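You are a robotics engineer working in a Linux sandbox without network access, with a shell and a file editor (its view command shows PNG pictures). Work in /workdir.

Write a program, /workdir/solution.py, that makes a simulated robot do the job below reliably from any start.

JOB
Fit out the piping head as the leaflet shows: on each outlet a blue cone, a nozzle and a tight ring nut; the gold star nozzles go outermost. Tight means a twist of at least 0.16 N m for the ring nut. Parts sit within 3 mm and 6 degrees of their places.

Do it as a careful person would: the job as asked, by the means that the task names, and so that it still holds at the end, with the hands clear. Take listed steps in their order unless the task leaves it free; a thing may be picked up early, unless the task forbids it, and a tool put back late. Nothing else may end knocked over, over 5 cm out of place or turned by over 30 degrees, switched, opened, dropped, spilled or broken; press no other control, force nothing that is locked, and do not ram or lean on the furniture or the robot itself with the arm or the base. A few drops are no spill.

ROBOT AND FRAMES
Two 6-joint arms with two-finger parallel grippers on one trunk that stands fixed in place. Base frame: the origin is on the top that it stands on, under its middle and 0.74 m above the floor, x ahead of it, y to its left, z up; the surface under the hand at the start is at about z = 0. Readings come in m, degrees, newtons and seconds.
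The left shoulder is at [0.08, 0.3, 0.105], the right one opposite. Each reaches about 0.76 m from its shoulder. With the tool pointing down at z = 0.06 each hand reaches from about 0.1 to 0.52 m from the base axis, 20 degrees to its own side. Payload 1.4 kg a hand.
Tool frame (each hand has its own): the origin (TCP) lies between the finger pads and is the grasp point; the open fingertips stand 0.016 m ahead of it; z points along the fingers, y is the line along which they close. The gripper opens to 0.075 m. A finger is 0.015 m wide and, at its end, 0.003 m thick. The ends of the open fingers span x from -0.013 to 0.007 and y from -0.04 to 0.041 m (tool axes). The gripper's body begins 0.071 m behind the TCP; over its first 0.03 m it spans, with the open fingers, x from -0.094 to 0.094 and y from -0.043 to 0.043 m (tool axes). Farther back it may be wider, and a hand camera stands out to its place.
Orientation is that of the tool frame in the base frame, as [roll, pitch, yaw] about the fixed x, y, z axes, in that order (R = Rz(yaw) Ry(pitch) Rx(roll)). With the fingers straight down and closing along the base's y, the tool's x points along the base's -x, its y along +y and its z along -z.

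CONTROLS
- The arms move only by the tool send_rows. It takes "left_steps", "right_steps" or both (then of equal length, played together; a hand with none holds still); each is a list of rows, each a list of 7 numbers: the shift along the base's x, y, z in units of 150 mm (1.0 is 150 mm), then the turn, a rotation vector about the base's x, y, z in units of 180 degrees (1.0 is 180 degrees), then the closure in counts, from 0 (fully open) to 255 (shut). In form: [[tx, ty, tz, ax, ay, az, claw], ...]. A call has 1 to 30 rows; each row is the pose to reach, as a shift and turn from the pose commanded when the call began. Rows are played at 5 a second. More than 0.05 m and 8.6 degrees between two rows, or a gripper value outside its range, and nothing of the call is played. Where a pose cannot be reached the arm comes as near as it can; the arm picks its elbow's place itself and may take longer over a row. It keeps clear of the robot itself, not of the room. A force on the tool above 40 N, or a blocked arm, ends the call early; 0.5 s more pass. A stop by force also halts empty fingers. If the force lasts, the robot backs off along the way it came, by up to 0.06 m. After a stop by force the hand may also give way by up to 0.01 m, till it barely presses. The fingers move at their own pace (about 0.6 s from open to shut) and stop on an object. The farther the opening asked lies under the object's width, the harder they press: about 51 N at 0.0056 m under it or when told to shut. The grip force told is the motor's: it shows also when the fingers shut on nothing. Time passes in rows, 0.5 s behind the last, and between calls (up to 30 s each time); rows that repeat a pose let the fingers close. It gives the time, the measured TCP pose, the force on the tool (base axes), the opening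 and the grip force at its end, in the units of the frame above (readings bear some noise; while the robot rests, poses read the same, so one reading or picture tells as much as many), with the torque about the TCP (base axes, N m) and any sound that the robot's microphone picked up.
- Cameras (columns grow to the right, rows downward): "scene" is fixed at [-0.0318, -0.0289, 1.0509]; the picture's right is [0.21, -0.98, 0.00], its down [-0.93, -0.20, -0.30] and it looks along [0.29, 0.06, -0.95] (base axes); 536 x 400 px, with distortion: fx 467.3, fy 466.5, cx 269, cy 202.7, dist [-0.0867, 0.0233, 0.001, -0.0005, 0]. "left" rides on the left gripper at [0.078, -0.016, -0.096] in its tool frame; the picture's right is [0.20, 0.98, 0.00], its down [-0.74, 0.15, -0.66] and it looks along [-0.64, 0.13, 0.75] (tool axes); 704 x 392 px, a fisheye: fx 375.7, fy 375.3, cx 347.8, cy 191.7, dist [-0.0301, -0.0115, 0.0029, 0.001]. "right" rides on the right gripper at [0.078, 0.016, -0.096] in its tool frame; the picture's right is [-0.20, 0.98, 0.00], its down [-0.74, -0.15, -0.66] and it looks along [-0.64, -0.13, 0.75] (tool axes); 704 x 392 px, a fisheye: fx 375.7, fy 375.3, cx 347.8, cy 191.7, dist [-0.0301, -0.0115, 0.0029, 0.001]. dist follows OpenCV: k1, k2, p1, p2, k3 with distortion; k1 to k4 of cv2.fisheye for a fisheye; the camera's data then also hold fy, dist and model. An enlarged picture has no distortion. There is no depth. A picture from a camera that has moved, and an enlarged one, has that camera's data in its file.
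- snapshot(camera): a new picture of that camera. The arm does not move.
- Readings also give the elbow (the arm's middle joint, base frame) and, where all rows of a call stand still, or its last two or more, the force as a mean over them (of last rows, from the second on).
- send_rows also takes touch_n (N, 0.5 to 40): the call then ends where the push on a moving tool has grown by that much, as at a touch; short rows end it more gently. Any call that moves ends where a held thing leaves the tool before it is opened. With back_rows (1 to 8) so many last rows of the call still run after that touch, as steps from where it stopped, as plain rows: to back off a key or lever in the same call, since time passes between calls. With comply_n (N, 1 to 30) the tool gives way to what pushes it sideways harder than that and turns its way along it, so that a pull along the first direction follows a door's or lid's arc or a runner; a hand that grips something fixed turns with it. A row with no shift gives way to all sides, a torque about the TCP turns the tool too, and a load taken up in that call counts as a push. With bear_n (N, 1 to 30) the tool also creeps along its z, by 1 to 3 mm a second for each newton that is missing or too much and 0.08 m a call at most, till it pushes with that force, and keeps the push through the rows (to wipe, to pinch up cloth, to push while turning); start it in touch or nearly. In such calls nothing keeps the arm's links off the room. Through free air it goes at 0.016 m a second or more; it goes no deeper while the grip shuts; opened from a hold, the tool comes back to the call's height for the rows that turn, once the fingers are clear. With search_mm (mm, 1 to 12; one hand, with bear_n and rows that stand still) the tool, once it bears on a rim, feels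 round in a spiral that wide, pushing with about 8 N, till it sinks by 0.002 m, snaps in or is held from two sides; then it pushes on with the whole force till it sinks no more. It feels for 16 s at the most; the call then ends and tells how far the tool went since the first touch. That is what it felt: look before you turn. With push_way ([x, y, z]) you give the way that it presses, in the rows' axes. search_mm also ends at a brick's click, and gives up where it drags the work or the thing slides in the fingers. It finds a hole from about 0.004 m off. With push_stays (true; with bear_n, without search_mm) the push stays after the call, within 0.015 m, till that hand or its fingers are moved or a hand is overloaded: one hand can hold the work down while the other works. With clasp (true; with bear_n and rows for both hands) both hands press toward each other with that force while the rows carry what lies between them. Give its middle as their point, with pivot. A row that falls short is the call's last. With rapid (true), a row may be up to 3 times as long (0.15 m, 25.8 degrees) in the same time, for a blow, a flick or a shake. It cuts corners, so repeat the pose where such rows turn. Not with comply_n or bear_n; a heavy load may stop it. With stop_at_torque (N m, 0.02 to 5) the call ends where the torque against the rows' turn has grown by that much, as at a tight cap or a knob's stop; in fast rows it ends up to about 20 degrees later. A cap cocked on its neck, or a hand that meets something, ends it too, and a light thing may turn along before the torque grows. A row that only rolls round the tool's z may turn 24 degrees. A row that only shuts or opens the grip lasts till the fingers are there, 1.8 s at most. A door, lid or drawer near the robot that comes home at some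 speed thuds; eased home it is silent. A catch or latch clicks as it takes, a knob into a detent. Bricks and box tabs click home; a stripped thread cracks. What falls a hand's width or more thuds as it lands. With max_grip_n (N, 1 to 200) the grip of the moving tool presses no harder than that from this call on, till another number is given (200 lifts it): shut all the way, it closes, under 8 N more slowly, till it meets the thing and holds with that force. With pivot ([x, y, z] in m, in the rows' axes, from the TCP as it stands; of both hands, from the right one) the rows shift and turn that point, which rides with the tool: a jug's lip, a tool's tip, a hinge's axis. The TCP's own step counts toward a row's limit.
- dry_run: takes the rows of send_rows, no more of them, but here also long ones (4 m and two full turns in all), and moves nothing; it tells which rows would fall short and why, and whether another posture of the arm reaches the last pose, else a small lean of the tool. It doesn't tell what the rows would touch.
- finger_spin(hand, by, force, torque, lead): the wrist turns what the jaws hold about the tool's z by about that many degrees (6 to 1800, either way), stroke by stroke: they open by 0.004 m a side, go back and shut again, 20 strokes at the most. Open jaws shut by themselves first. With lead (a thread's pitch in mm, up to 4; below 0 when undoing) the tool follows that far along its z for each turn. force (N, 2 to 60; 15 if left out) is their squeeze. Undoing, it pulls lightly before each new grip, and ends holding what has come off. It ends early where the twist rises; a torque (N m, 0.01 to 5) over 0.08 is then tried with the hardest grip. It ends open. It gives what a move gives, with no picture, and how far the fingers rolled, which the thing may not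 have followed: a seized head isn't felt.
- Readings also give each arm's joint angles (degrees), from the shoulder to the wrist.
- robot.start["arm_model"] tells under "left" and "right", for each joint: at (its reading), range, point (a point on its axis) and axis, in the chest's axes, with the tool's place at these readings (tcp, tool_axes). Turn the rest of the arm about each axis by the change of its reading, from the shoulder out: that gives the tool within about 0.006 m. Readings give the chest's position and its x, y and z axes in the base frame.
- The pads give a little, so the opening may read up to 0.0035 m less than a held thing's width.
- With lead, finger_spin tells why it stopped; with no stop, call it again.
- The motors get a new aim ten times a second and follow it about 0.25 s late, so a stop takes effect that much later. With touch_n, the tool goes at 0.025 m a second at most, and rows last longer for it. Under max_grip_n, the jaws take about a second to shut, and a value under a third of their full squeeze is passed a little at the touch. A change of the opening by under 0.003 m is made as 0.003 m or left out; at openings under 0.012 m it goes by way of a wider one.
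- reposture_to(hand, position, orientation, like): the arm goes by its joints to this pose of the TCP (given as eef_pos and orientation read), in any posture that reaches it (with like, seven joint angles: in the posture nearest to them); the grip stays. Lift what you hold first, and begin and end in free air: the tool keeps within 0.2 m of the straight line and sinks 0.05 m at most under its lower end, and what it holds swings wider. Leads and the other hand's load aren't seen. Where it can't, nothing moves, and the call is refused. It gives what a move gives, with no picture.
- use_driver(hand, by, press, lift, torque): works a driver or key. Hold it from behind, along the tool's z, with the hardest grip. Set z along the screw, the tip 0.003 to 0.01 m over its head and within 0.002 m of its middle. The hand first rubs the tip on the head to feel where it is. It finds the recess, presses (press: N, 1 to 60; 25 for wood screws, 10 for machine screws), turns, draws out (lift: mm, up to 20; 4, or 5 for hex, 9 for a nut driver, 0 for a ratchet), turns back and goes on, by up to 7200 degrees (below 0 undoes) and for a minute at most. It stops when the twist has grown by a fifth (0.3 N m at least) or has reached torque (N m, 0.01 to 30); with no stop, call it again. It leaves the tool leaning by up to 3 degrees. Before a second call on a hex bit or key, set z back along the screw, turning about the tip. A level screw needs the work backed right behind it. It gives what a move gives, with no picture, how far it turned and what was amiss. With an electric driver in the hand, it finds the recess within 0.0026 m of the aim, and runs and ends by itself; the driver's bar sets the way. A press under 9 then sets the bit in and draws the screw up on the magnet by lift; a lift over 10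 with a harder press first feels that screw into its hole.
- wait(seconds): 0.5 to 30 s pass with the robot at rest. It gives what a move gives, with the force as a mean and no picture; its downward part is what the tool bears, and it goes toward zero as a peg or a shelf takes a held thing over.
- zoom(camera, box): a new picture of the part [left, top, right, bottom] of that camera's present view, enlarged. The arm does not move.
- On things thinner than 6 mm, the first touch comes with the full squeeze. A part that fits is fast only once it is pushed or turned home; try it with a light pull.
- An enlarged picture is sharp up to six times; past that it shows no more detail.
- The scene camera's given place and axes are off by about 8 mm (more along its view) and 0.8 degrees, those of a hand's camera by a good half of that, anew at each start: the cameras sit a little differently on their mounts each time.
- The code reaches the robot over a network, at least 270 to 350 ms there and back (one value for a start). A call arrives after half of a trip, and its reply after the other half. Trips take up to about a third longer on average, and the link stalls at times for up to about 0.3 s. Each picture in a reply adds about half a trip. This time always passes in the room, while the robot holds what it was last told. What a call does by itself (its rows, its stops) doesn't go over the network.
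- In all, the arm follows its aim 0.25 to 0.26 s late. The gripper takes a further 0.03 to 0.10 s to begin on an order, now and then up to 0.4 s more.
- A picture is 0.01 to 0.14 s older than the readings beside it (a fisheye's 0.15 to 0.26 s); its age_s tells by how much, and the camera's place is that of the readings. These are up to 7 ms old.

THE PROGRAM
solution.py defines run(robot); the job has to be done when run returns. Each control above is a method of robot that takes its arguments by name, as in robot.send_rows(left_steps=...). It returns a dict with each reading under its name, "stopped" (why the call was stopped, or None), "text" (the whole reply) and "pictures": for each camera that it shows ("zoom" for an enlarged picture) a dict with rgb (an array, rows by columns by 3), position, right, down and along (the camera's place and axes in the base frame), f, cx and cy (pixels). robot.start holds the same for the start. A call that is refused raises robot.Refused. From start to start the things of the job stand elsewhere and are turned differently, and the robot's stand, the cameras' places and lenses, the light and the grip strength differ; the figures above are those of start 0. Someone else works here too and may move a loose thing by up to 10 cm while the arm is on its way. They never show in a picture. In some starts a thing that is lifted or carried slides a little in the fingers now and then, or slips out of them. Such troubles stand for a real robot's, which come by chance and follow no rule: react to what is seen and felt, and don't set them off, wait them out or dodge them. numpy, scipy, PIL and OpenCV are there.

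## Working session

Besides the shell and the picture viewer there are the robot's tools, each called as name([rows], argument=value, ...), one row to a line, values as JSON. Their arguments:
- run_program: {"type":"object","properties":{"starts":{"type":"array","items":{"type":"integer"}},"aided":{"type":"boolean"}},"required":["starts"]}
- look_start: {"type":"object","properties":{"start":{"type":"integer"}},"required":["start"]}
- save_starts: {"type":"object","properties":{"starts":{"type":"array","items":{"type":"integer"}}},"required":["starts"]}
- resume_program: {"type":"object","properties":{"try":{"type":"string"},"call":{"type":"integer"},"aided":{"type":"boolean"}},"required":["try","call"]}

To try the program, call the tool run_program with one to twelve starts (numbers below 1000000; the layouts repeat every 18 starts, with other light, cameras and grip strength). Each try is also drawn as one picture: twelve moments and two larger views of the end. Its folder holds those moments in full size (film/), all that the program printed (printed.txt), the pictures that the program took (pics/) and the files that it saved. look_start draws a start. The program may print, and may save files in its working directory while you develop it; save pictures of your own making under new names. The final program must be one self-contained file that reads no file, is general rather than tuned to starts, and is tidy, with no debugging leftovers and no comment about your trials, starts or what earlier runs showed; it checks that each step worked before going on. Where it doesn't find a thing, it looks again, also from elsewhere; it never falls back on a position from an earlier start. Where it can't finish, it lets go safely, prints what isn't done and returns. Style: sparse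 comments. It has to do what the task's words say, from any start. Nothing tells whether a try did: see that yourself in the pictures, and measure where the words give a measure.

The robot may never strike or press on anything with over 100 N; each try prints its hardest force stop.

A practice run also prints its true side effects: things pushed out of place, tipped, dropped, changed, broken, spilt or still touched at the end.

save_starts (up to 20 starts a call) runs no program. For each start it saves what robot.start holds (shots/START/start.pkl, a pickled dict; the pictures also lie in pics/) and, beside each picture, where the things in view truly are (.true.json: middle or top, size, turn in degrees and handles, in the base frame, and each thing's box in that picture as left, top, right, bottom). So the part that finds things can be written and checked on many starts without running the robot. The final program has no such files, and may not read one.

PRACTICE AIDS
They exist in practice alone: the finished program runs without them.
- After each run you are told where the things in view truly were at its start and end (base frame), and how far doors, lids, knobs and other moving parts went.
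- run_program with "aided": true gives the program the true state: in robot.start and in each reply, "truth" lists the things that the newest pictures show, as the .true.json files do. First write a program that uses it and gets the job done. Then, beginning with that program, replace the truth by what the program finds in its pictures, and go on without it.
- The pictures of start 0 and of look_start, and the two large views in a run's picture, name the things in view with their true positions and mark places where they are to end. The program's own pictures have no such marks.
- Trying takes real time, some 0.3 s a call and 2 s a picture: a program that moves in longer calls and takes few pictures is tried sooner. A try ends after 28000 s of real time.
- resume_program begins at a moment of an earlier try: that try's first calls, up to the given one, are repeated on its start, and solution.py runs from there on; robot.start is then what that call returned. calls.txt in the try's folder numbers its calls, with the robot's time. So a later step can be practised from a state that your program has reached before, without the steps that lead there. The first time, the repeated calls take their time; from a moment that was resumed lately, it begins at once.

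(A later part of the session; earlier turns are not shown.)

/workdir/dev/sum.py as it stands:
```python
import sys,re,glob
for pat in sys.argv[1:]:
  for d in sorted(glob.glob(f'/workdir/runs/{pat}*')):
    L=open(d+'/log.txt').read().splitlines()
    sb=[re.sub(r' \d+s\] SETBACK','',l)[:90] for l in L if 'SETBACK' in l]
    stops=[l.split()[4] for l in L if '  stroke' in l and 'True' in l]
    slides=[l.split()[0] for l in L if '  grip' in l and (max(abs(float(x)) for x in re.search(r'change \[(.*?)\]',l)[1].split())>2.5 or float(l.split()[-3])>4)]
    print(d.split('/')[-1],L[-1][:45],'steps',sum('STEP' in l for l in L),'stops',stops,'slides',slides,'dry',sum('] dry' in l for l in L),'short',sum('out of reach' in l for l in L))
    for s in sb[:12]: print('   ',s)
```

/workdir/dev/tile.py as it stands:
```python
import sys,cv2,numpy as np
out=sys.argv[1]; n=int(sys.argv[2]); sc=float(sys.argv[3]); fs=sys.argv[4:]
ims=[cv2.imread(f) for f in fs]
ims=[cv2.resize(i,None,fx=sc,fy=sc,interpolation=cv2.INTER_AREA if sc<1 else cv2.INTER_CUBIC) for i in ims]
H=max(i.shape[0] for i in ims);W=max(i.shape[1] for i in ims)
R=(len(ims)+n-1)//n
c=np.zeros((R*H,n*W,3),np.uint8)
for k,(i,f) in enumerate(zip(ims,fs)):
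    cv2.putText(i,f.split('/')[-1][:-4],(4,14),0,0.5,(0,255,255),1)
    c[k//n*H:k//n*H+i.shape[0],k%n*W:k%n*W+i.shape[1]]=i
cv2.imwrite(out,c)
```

```bash
cd /workdir; python3 dev/sum.py 019 | cut -c1-220 | head -60; grep -v "route\|servo" runs/019_start42/log.txt | awk '/STEP cone/{n++} n>=4' | head -40 | cut -c1-200
```

```text
019_start40 [907 1612s] real 2646.44 cpu 133.74 pics 136 steps 15 stops ['1083.71', '1188.72', '1079.24', '1081.94'] slides [] dry 16 short 0
019_start42 [799 1569s] real 2362.71 cpu 280.77 pics 144 steps 13 stops ['1073.78', '1081.13', '1081.91'] slides [] dry 0 short 0
    [196 a cone is not where it was seen
    [214 a cone is not where it was seen
    [233 a cone is not where it was seen
019_start43 [784 1361s] real 2540.11 cpu 77.95 pics 119 steps 12 stops ['1079.25', '1088.84', '1101.39', '1077.53'] slides ['[248', '[252'] dry 0 short 0
019_start44 [1349 1999s] real 3144.53 cpu 154.45 pics 181 steps 17 stops ['1075.88', '1082.38', '1082.27', '1025.43'] slides ['[210', '[520'] dry 0 short 0
    [238 a star is not where it was seen
    [304 the right arm stopped: stopped in row 7 (right hand): the held thing left the tool; t
    [487 the right arm stopped: stopped in row 2 (right hand): the held thing left the tool; t
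    [491 the right arm stopped: stopped in row 3 (right hand): the held thing left the tool; t
    [815 no way to grasp a nut was found
    [827 a nut sits on an outlet already
019_start47 [890 1593s] real 2602.69 cpu 134.62 pics 135 steps 14 stops ['1079.87', '1078.74', '1071.44', '1085.46'] slides ['[243'] dry 0 short 0
019_start50 [834 1466s] real 2368.83 cpu 100.23 pics 129 steps 14 stops ['1099.84', '1113.43', '1069.13', '1073.05'] slides [] dry 0 short 1
    [50 a cone is not where it was seen
019_start58 [901 1544s] real 2477.28 cpu 134.05 pics 139 steps 15 stops ['1194.27', '1188.92', '1079.65', '1077.7'] slides ['[272', '[324'] dry 19 short 0
    [281 the left arm stopped: stopped in row 2 (left hand): the force on the tool passed its 
019_start69 [852 1479s] real 2383.36 cpu 109.78 pics 130 steps 14 stops ['1215.4', '1075.33', '1081.61'] slides ['[167', '[349'] dry 0 short 0
019_start71 [1270 2135s] real 4747.27 cpu 146.16 pics 174 steps 16 stops ['1082.23', '1082.06', '1081.65', '1114.25'] slides ['[892'] dry 2 short 40
    [334 the left arm stopped: stopped in row 2 (left hand): the held thing left the tool; the
    [347 a plain is not where it was seen
    [367 no way to grasp a plain was found
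    [382 a plain is not where it was seen
019_start76 [940 1590s] real 2570.59 cpu 164.45 pics 147 steps 17 stops ['1075.68', '1081.55', '1079.79', '1077.0'] slides ['[100', '[181', '[352', '[754'] dry 21 short 0
    [376 a star is not where it was seen
019_start87 [873 1566s] real 2474.06 cpu 101.89 pics 130 steps 14 stops ['1080.76', '1083.16', '1083.34', '1093.7'] slides [] dry 0 short 0
019_start89 [1787 2422s] real 5129.41 cpu 115.36 pics 216 steps 12 stops ['1080.57', '1085.69', '846.56', '1047.59', '190.51', '1089.12'] slides ['[119', '[323'] dry 32 short 131
    [600 the fingers did not get hold of the nut
    [792 a nut did not come tight
    [958 a nut did not come tight
    [1205 the right arm stopped: stopped in row 1 (right hand): the arm was blocked (arm near 
    [1316 a nut did not come tight
[154 245s] STEP cone [150.5 208.3  17.1] 107.25 to 0
[154 245s] plan left lean -96.0 pick 0.77 mount inf detour 7.9 [-41.1 -30.9 134.7  70.8  -8.2 -38.2]
[160 266s]   see cone 0.8 1.0 [152.1 209.7  14.6] [ 1.6  1.4 -2.5] [-54.1   0.2 -18.8]
[163 271s]   see cone 0.81 1.0 [153.2 207.4  14.9] [ 2.  -1.4 -1.2] [-54.1   0.4 -18.9]
[170 281s]   grip 0.84 0.9 change [ 1.4 -1.2 -0.2] 1.06 w 28.8
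[173 291s]   grip 0.89 0.9 change [-0.  0. -0.] 0.05 w 28.8
[184 305s]   see cone 0.84 1.0 [341.8 230.9  26.9] [-1.1  2.8  0.5] [  0.2 -46.3  33.7]
[184 305s]   moved cone [-1.1  2.8  0.5]
[184 305s] STEP cone [342.  230.5  27. ] 53.95 to 0
[184 305s] plan right lean -6.0 pick 0.94 mount 0.49 detour inf [ 58.6  46.4  53.9  33.9 -23.4 -27.2]
[192 325s]   see cone 0.67 1.0 [344.  230.5  28.4] [2.  0.  1.4] [ -0.7 -46.7  33.2]
[196 330s] SETBACK a cone is not where it was seen
[203 348s]   new cone [343.2 230.4  26.9] [-0.  -0.8  0.6] 0.54
[203 348s] STEP cone [343.2 230.4  26.9] 53.7 to 0
[203 348s] plan right lean -6.0 pick 0.91 mount 0.49 detour inf [ 58.5  46.4  53.8  33.6 -22.5 -26.5]
[211 373s]   see cone 0.71 1.0 [343.4 229.7  27.2] [ 0.2 -0.7  0.3] [ -0.5 -46.6  33.4]
[214 377s] SETBACK a cone is not where it was seen
[221 395s]   new cone [343.2 229.4  25.4] [-0.  -0.8  0.6] 0.6
[221 395s] STEP cone [343.2 229.4  25.4] 53.85 to 0
[221 395s] plan right lean -6.0 pick 0.93 mount 0.49 detour inf [ 58.4  46.3  54.5  33.  -22.8 -26.6]
[229 419s]   see cone 0.56 1.0 [342.2 230.2  27.4] [-1.   0.7  2. ] [ -0.5 -46.6  33.3]
[233 425s] SETBACK a cone is not where it was seen
[345 800s] STEP star [338.1  23.1  34.3] 0.0 to 3
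[345 800s] plan right lean 6.0 pick 0.25 mount 0.14 detour inf [51.6 40.6 52.9 77.8  1.1 -3.7]
[351 821s]   see star 0.71 1.0 [337.1  24.3  35. ] [-1.   1.2  0.6] [ 0.6 -0.3 57.3]
[354 825s]   see star 0.72 1.0 [336.7  24.5  34.4] [-1.   1.   0.1] [ 0.8 -0.6 57.3]
[363 837s]   grip 0.72 0.81 change [ 0.9  0.1 -0.6] 0.54 w 21.8
[367 844s]   grip 0.69 0.81 change [ 0.1  0.  -0.4] 0.47 w 21.8
[367 844s]   under 0.77 0.58 [ 0.3 -0.6  0.2]
[367 844s]   outlet cone 0.8 1.0 [194.8 -94.3  63.9] [ 0.6  0.5 -0. ] [-7.3 -0.5 56.8]
[372 849s]   grip 0.72 0.81 change [-0.   0.   0.1] 0.19 w 21.8
[382 862s]   pressed [-0.2 -0.  -0. ] 0.64
[387 867s]   see star 0.75 1.0 [190.5 -94.1  90.1] [-0.5  0.1  0.4] [-7.3 -0.5 56.8]
[387 867s]   seated [-0.4  0.9 -0. ] 0.76 0.3
[387 867s] STEP plain [489.1  53.7  34.4] 7.44 to 2
[387 867s] plan left lean 24.0 pick 0.43 mount 0.79 detour inf [-28.3  47.3  43.6  75.7  -1.8  -4.8]
[394 887s]   see plain 0.72 1.0 [491.2  52.5  39.6] [ 2.  -1.2  5.2] [ 0.3  0.4 57.3]
[400 894s]   see plain 0.72 1.0 [490.   51.9  35.3] [-0.2 -1.5  0.8] [ 0.6  0.4 57.3]
[410 907s]   grip 0.76 0.95 change [0.9 0.2 0.6] 1.19 w 21.2
[414 917s]   grip 0.74 0.95 change [0.  0.  0.1] 0.17 w 21.2
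```

```bash
cd /workdir; cat dev/replay.py; d=runs/019_start42; python3 dev/tile.py /tmp/a.png 3 0.6 $d/d_0192_locate.jpg $d/d_0211_locate.jpg $d/d_0229_locate.jpg $d/d_0196_locate.jpg $d/d_0214_locate.jpg $d/d_0233_locate.jpg
```

```text
# load(run, dname) -> (view, fits) from a d_*.pkl and its picture
exec(open('/workdir/dev/lib.py').read())
def dbg(*a): print(*a)
def load(path):
    run=os.path.dirname(path)
    T,to_tool,opening,side,q,n,fits=pickle.load(open(path,'rb'))
    pics=sorted(glob.glob(run+'/pics/*.png'),key=lambda f:(int(os.path.basename(f).split('_')[0]),f))
    pics=[p for p in pics if not os.path.basename(p).startswith('000_')]
    f=pics[n-1]; j=json.load(open(f[:-4]+'.json')); j['rgb']=cv2.imread(f)[:,:,::-1]
    return View(j,T,Fingers(inverse(to_tool),opening)),[x and (x[0],Place(x[1],x[2])) for x in fits],f
```

View /tmp/a.png

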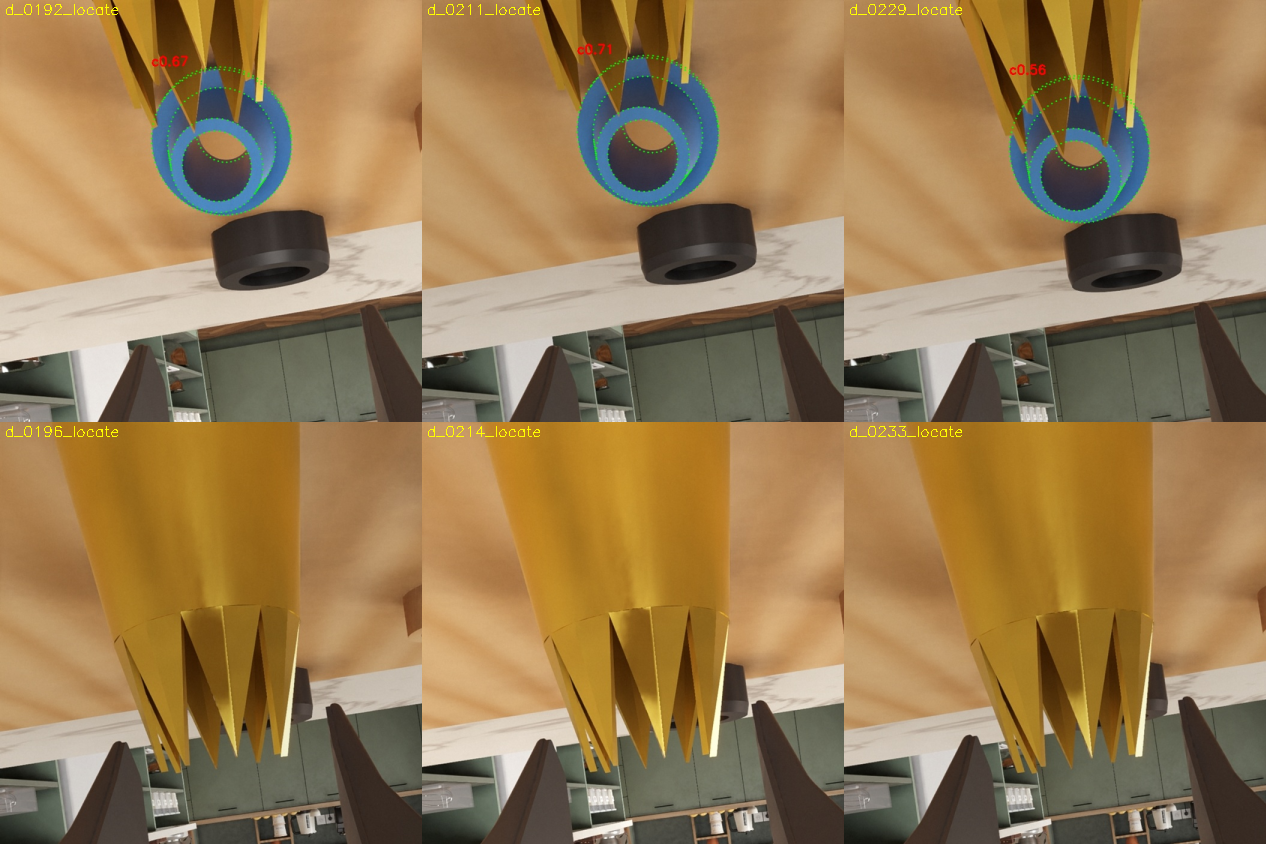

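```bash
cd /workdir; sed -n '/^\[25[0-9] /,/^\[30[0-9] /p' runs/019_start58/log.txt | grep -v "route\|dry" | cut -c1-170 | tail -50; ls runs/019_start58/d_02[6-9]*.jpg
```

```text
[250 416s] plan left lean -108.0 pick 7.88 mount inf detour 8.08 [ 49.9  -5.8 126.9  84.5  13.7  63.2]
[251 416s] plan left lean -120.0 pick 3.13 mount inf detour 13.09 [ 28.8 -12.5 130.2  79.3  -0.   34.1]
[252 416s] plan left lean -132.0 pick 5.08 mount inf detour 13.45 [ 22.6   0.4 126.1  80.9  -3.9  28. ]
[253 416s] plan left lean -114.0 pick 9.68 mount inf detour 9.26 [ 44.4  -2.7 125.7  84.5  10.8  58.9]
[259 444s]   see cone 0.74 1.0 [112.7 354.7  16.1] [ 1.7 -1.3  1.4] [-54.2   1.2 -18.6]
[260 447s]   servo [9.5 1.6] [ 0.8 -1.3 -0.5] [-0.3  0.   0.1 -0.1  0.3  0.1] [0.7 0.9 1.1 1.6 1.2 1.5 0.4 0.8 1.2 1.7 1.2 1.1]
[261 449s]   servo [9.5 0.5] [-0.1 -0.4 -0.4] [0.1 0.3 0.  0.  0.1 0.3] [0.7 1.  1.1 1.6 1.2 1.5 0.4 0.8 1.2 1.7 1.2 1.1]
[262 449s]   see cone 0.61 1.0 [112.3 355.6  15.3] [-0.2  0.2 -0.9] [-54.3   1.2 -18.3]
[263 451s]   servo [7.3 1.8] [-0.5 -1.5 -0.9] [ 0.5  0.2  0.3 -0.1  0.4  0.5] [0.7 1.  1.1 1.5 1.2 1.5 0.4 0.8 1.  1.7 1.2 1.1]
[267 455s]   servo [6.1 2.3 2.3 2.2] [1.7 0.3 2.1] [ 0.5  0.1 -0.6  0.6  0.6  0.4] [0.6 1.  1.1 3.  2.  1.5 0.4 0.8 2.7 1.7 1.2 1.2]
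[269 459s]   servo [11.1] [0.4 0.1 0.5] [-0.2 -0.2 -0.1  0.  -0.  -0.2] [0.6 1.  1.1 3.  2.  1.5 0.4 0.8 2.7 1.6 1.2 1.2]
[270 460s]   servo [10.6] [-0.5 -0.8 -0.1] [-0.2 -0.4  0.3 -0.1 -0.1 -0.3] [0.6 1.  1.2 3.  2.  1.5 0.4 1.  2.7 1.7 1.2 1.2]
[271 461s]   servo [11.8] [1.  1.1 0.4] [-0.1 -0.1 -0.2 -0.1 -0.1 -0.1] [0.7 1.  1.1 3.  2.  1.5 0.4 1.  2.7 1.7 1.2 1.2]
[272 461s]   grip 0.66 0.89 change [ 0.5  3.4 -2.1] 2.37 w 29.0
[276 476s]   grip 0.71 0.89 change [ 0.   0.  -0.1] 0.03 w 29.0
[278 480s]   servo [8.8 7.3] [-0.3  2.3  0.4] [-0.1  0.1 -0.6  0.2 -0.2 -0.2] [0.7 1.  0.8 2.7 2.  1.4 0.5 0.9 2.4 1.6 1.3 1.3]
[280 482s]   servo [9.3 6.4] [ 0.5  2.4 -0.7] [-0.3 -0.4 -0.2 -0.4 -0.3 -1.4] [0.6 1.  0.7 2.4 2.  1.1 0.5 1.  2.1 1.8 1.3 1.3]
[281 483s]   !! stopped in row 2 (left hand): the force on the tool passed its limit at 40 N (the readings are from after the stop); the commanded pose is now the measure
[281 483s] SETBACK the left arm stopped: stopped in row 2 (left hand): the force on the tool passed its limit at 40 N (the readings are from after the stop); the commande
[282 485s]   !! None ['stops so far: 1, the hardest at 40 N']
[283 486s]   !! None ['stops so far: 1, the hardest at 40 N']
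[283 486s]   servo [9.7] [ 0.2 -1.7 -0.5] [-0.   0.2  0.2  0.   0.   0. ] [0.6 1.1 0.9 2.4 2.  1.1 0.5 1.  2.1 1.8 1.3 1.3]
[284 487s]   !! None ['stops so far: 1, the hardest at 40 N']
[284 487s]   servo [10.2] [ 0.1 -1.9 -0.1] [ 0.1  0.1  0.3  0.2  0.  -0.1] [0.6 1.2 1.  2.4 2.  1.1 0.5 1.  2.1 1.7 1.3 1.3]
[285 488s]   !! None ['stops so far: 1, the hardest at 40 N']
[285 488s]   servo [9.9] [ 0.2 -0.4 -0.3] [ 0.   0.4 -0.   0.1  0.  -0.1] [0.6 1.4 1.  2.4 2.  1.1 0.5 1.  2.1 1.7 1.3 1.3]
[286 490s]   !! None ['stops so far: 1, the hardest at 40 N']
[286 490s]   servo [10.] [ 0.7 -1.3 -0.3] [-0.2 -0.2  0.3 -0.2  0.1  0.1] [0.6 1.3 1.1 2.4 2.  1.1 0.5 1.  2.1 1.8 1.3 1.3]
[287 491s]   !! None ['stops so far: 1, the hardest at 40 N']
[288 495s]   !! None ['stops so far: 1, the hardest at 40 N']
[289 495s]   grip 0.72 0.89 change [ 0. -0. -0.] 0.03 w 29.0
[290 496s]   !! None ['stops so far: 1, the hardest at 40 N']
[291 498s]   !! None ['stops so far: 1, the hardest at 40 N']
[291 498s]   servo [8.7 6. ] [-0.   2.3  0.2] [-0.2 -0.1 -0.5 -0.  -0.2 -0.2] [0.6 1.3 0.9 2.1 2.  1.1 0.5 1.  1.8 1.8 1.3 1.3]
[292 499s]   !! None ['stops so far: 1, the hardest at 40 N']
[293 500s]   !! None ['stops so far: 1, the hardest at 40 N']
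[293 500s]   servo [9.  5.2] [-0.3  1.4 -0.1] [-0.1 -0.1 -0.3  0.  -0.3 -0.2] [0.6 1.3 0.9 1.8 2.  1.3 0.5 1.  1.5 1.9 1.3 1.3]
[294 501s]   !! None ['stops so far: 1, the hardest at 40 N']
[295 502s]   !! None ['stops so far: 1, the hardest at 40 N']
[296 503s]   !! None ['stops so far: 1, the hardest at 40 N']
[296 503s]   servo [8.7 5.4 4.7] [ 0.3 -2.5  4.2] [ 0.  -0.8  0.2  1.2 -0.1 -1. ] [0.7 1.3 0.9 3.  2.  1.1 0.4 1.9 1.3 1.9 1.9 1.3]
[297 504s]   !! None ['stops so far: 1, the hardest at 40 N']
[298 508s]   !! None ['stops so far: 1, the hardest at 40 N']
[299 510s]   !! None ['stops so far: 1, the hardest at 40 N']
[300 511s]   !! None ['stops so far: 1, the hardest at 40 N']
runs/019_start58/d_0262_locate.jpg
runs/019_start58/d_0272_grip.jpg
runs/019_start58/d_0276_grip.jpg
runs/019_start58/d_0289_grip.jpg
```

```bash
cd /workdir && sed -n '/^\[58[0-9] /,/^\[133[0-9] /p' runs/019_start89/log.txt | grep "stroke\|SETB\|STEP\|plan\|twist\|stopped in" | cut -c1-130 | awk '/stroke/{printf "%s %s %s %s| ", $1,$4,$5,($6=="True"?"STOP":""); next} /twist/{printf "tw %s ",$4; next} {print ""; print}'
```

```text
[581 175.5 929.61 | 
[591 966s]   !! stopped in row 23 (left hand): the torque grew by the amount asked; the commanded pose is now the measured one ['s
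[591 177.0 1085.69 STOP| 
[600 982s] SETBACK the fingers did not get hold of the nut
tw 0.4 tw 0.42 tw 0.66 
[636 1029s] STEP nut [ 460.7 -131.5   21.3] 0.0 to 2

[636 1029s] plan right lean 6.0 pick 1.05 mount 7.85 detour inf [22.2 43.3 50.8 78.3 -1.5  1.5]
[679 30.0 19.22 | [689 54.0 55.92 | [698 51.0 92.28 | [707 45.0 127.94 | [716 45.0 163.66 | [726 52.5 201.87 | [736 48.0 238.9 | [746 52.5 275.03 | [756 57.0 314.85 | [766 52.5 354.64 | [775 0.0 354.64 | [782 0.0 354.64 | [786 0.0 354.64 | 
[792 1236s] SETBACK a nut did not come tight
[816 46.5 391.12 | [825 49.5 431.41 | [835 48.0 469.17 | [845 57.0 508.98 | [855 51.0 550.95 | [865 52.5 593.23 | [875 51.0 634.04 | [885 48.0 675.29 | [895 49.5 713.83 | [905 52.5 755.08 | [914 55.5 795.42 | [923 0.0 795.42 | [930 0.0 795.42 | [935 81.0 840.88 | [944 0.0 840.88 | [948 0.0 840.88 | [952 0.0 840.88 | 
[958 1442s] SETBACK a nut did not come tight
[985 0.0 840.88 | 
[993 1486s]   !! stopped in row 3 (right hand): the torque grew by the amount asked; the commanded pose is now the measured one ['
[993 70.5 846.56 STOP| tw 0.11 tw 0.08 tw 0.08 tw 0.09 tw 0.09 tw 0.11 tw 0.1 tw 0.14 tw 0.14 tw 0.11 tw 0.08 tw 0.13 tw 0.1 tw 0.1 tw 0.11 tw 0.14 [1021 42.0 886.98 | [1031 60.0 946.64 | [1041 58.5 1004.36 | 
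[1051 1561s]   !! stopped in row 7 (right hand): the torque grew by the amount asked; the commanded pose is now the measured one [
[1051 66.0 1047.59 STOP| tw 0.16 tw 0.27 tw 0.36 tw 0.44 tw 0.36 tw 0.4 tw 0.35 tw 0.47 tw 0.65 
[1077 1593s] STEP nut [ 405.  -360.1   21.1] 0.0 to 3

[1077 1593s] plan right lean -18.0 pick 1.12 mount 14.17 detour inf [-25.9  26.   84.6  73.  -19.   72.8]
[1137 54.0 46.48 | [1146 60.0 99.58 | [1156 60.0 157.88 | 
[1166 1716s]   !! stopped in row 5 (right hand): the held thing left the tool; the commanded pose is now the measured one ['stoppe
[1166 66.0 190.51 STOP| tw 0.09 tw 0.09 tw 0.11 tw 0.09 tw 0.1 tw 0.11 tw 0.1 tw 0.12 tw 0.09 tw 0.1 tw 0.12 tw 0.1 tw 0.08 tw 0.11 tw 0.13 tw 0.14 [1194 46.5 234.56 | [1202 0.0 234.56 | 
[1205 1765s]   !! stopped in row 1 (right hand): the arm was blocked (arm near the robot's body); the commanded pose is now the me

[1205 1765s] SETBACK the right arm stopped: stopped in row 1 (right hand): the arm was blocked (arm near the robot's body); the co
[1234 34.5 253.27 | [1243 24.0 265.65 | [1252 25.5 282.01 | [1260 28.5 298.72 | [1267 0.0 298.72 | [1272 40.5 321.54 | [1282 37.5 341.17 | [1292 30.0 357.67 | [1301 0.0 357.67 | [1306 0.0 357.67 | [1310 0.0 357.67 | 
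[1316 1893s] SETBACK a nut did not come tight
```

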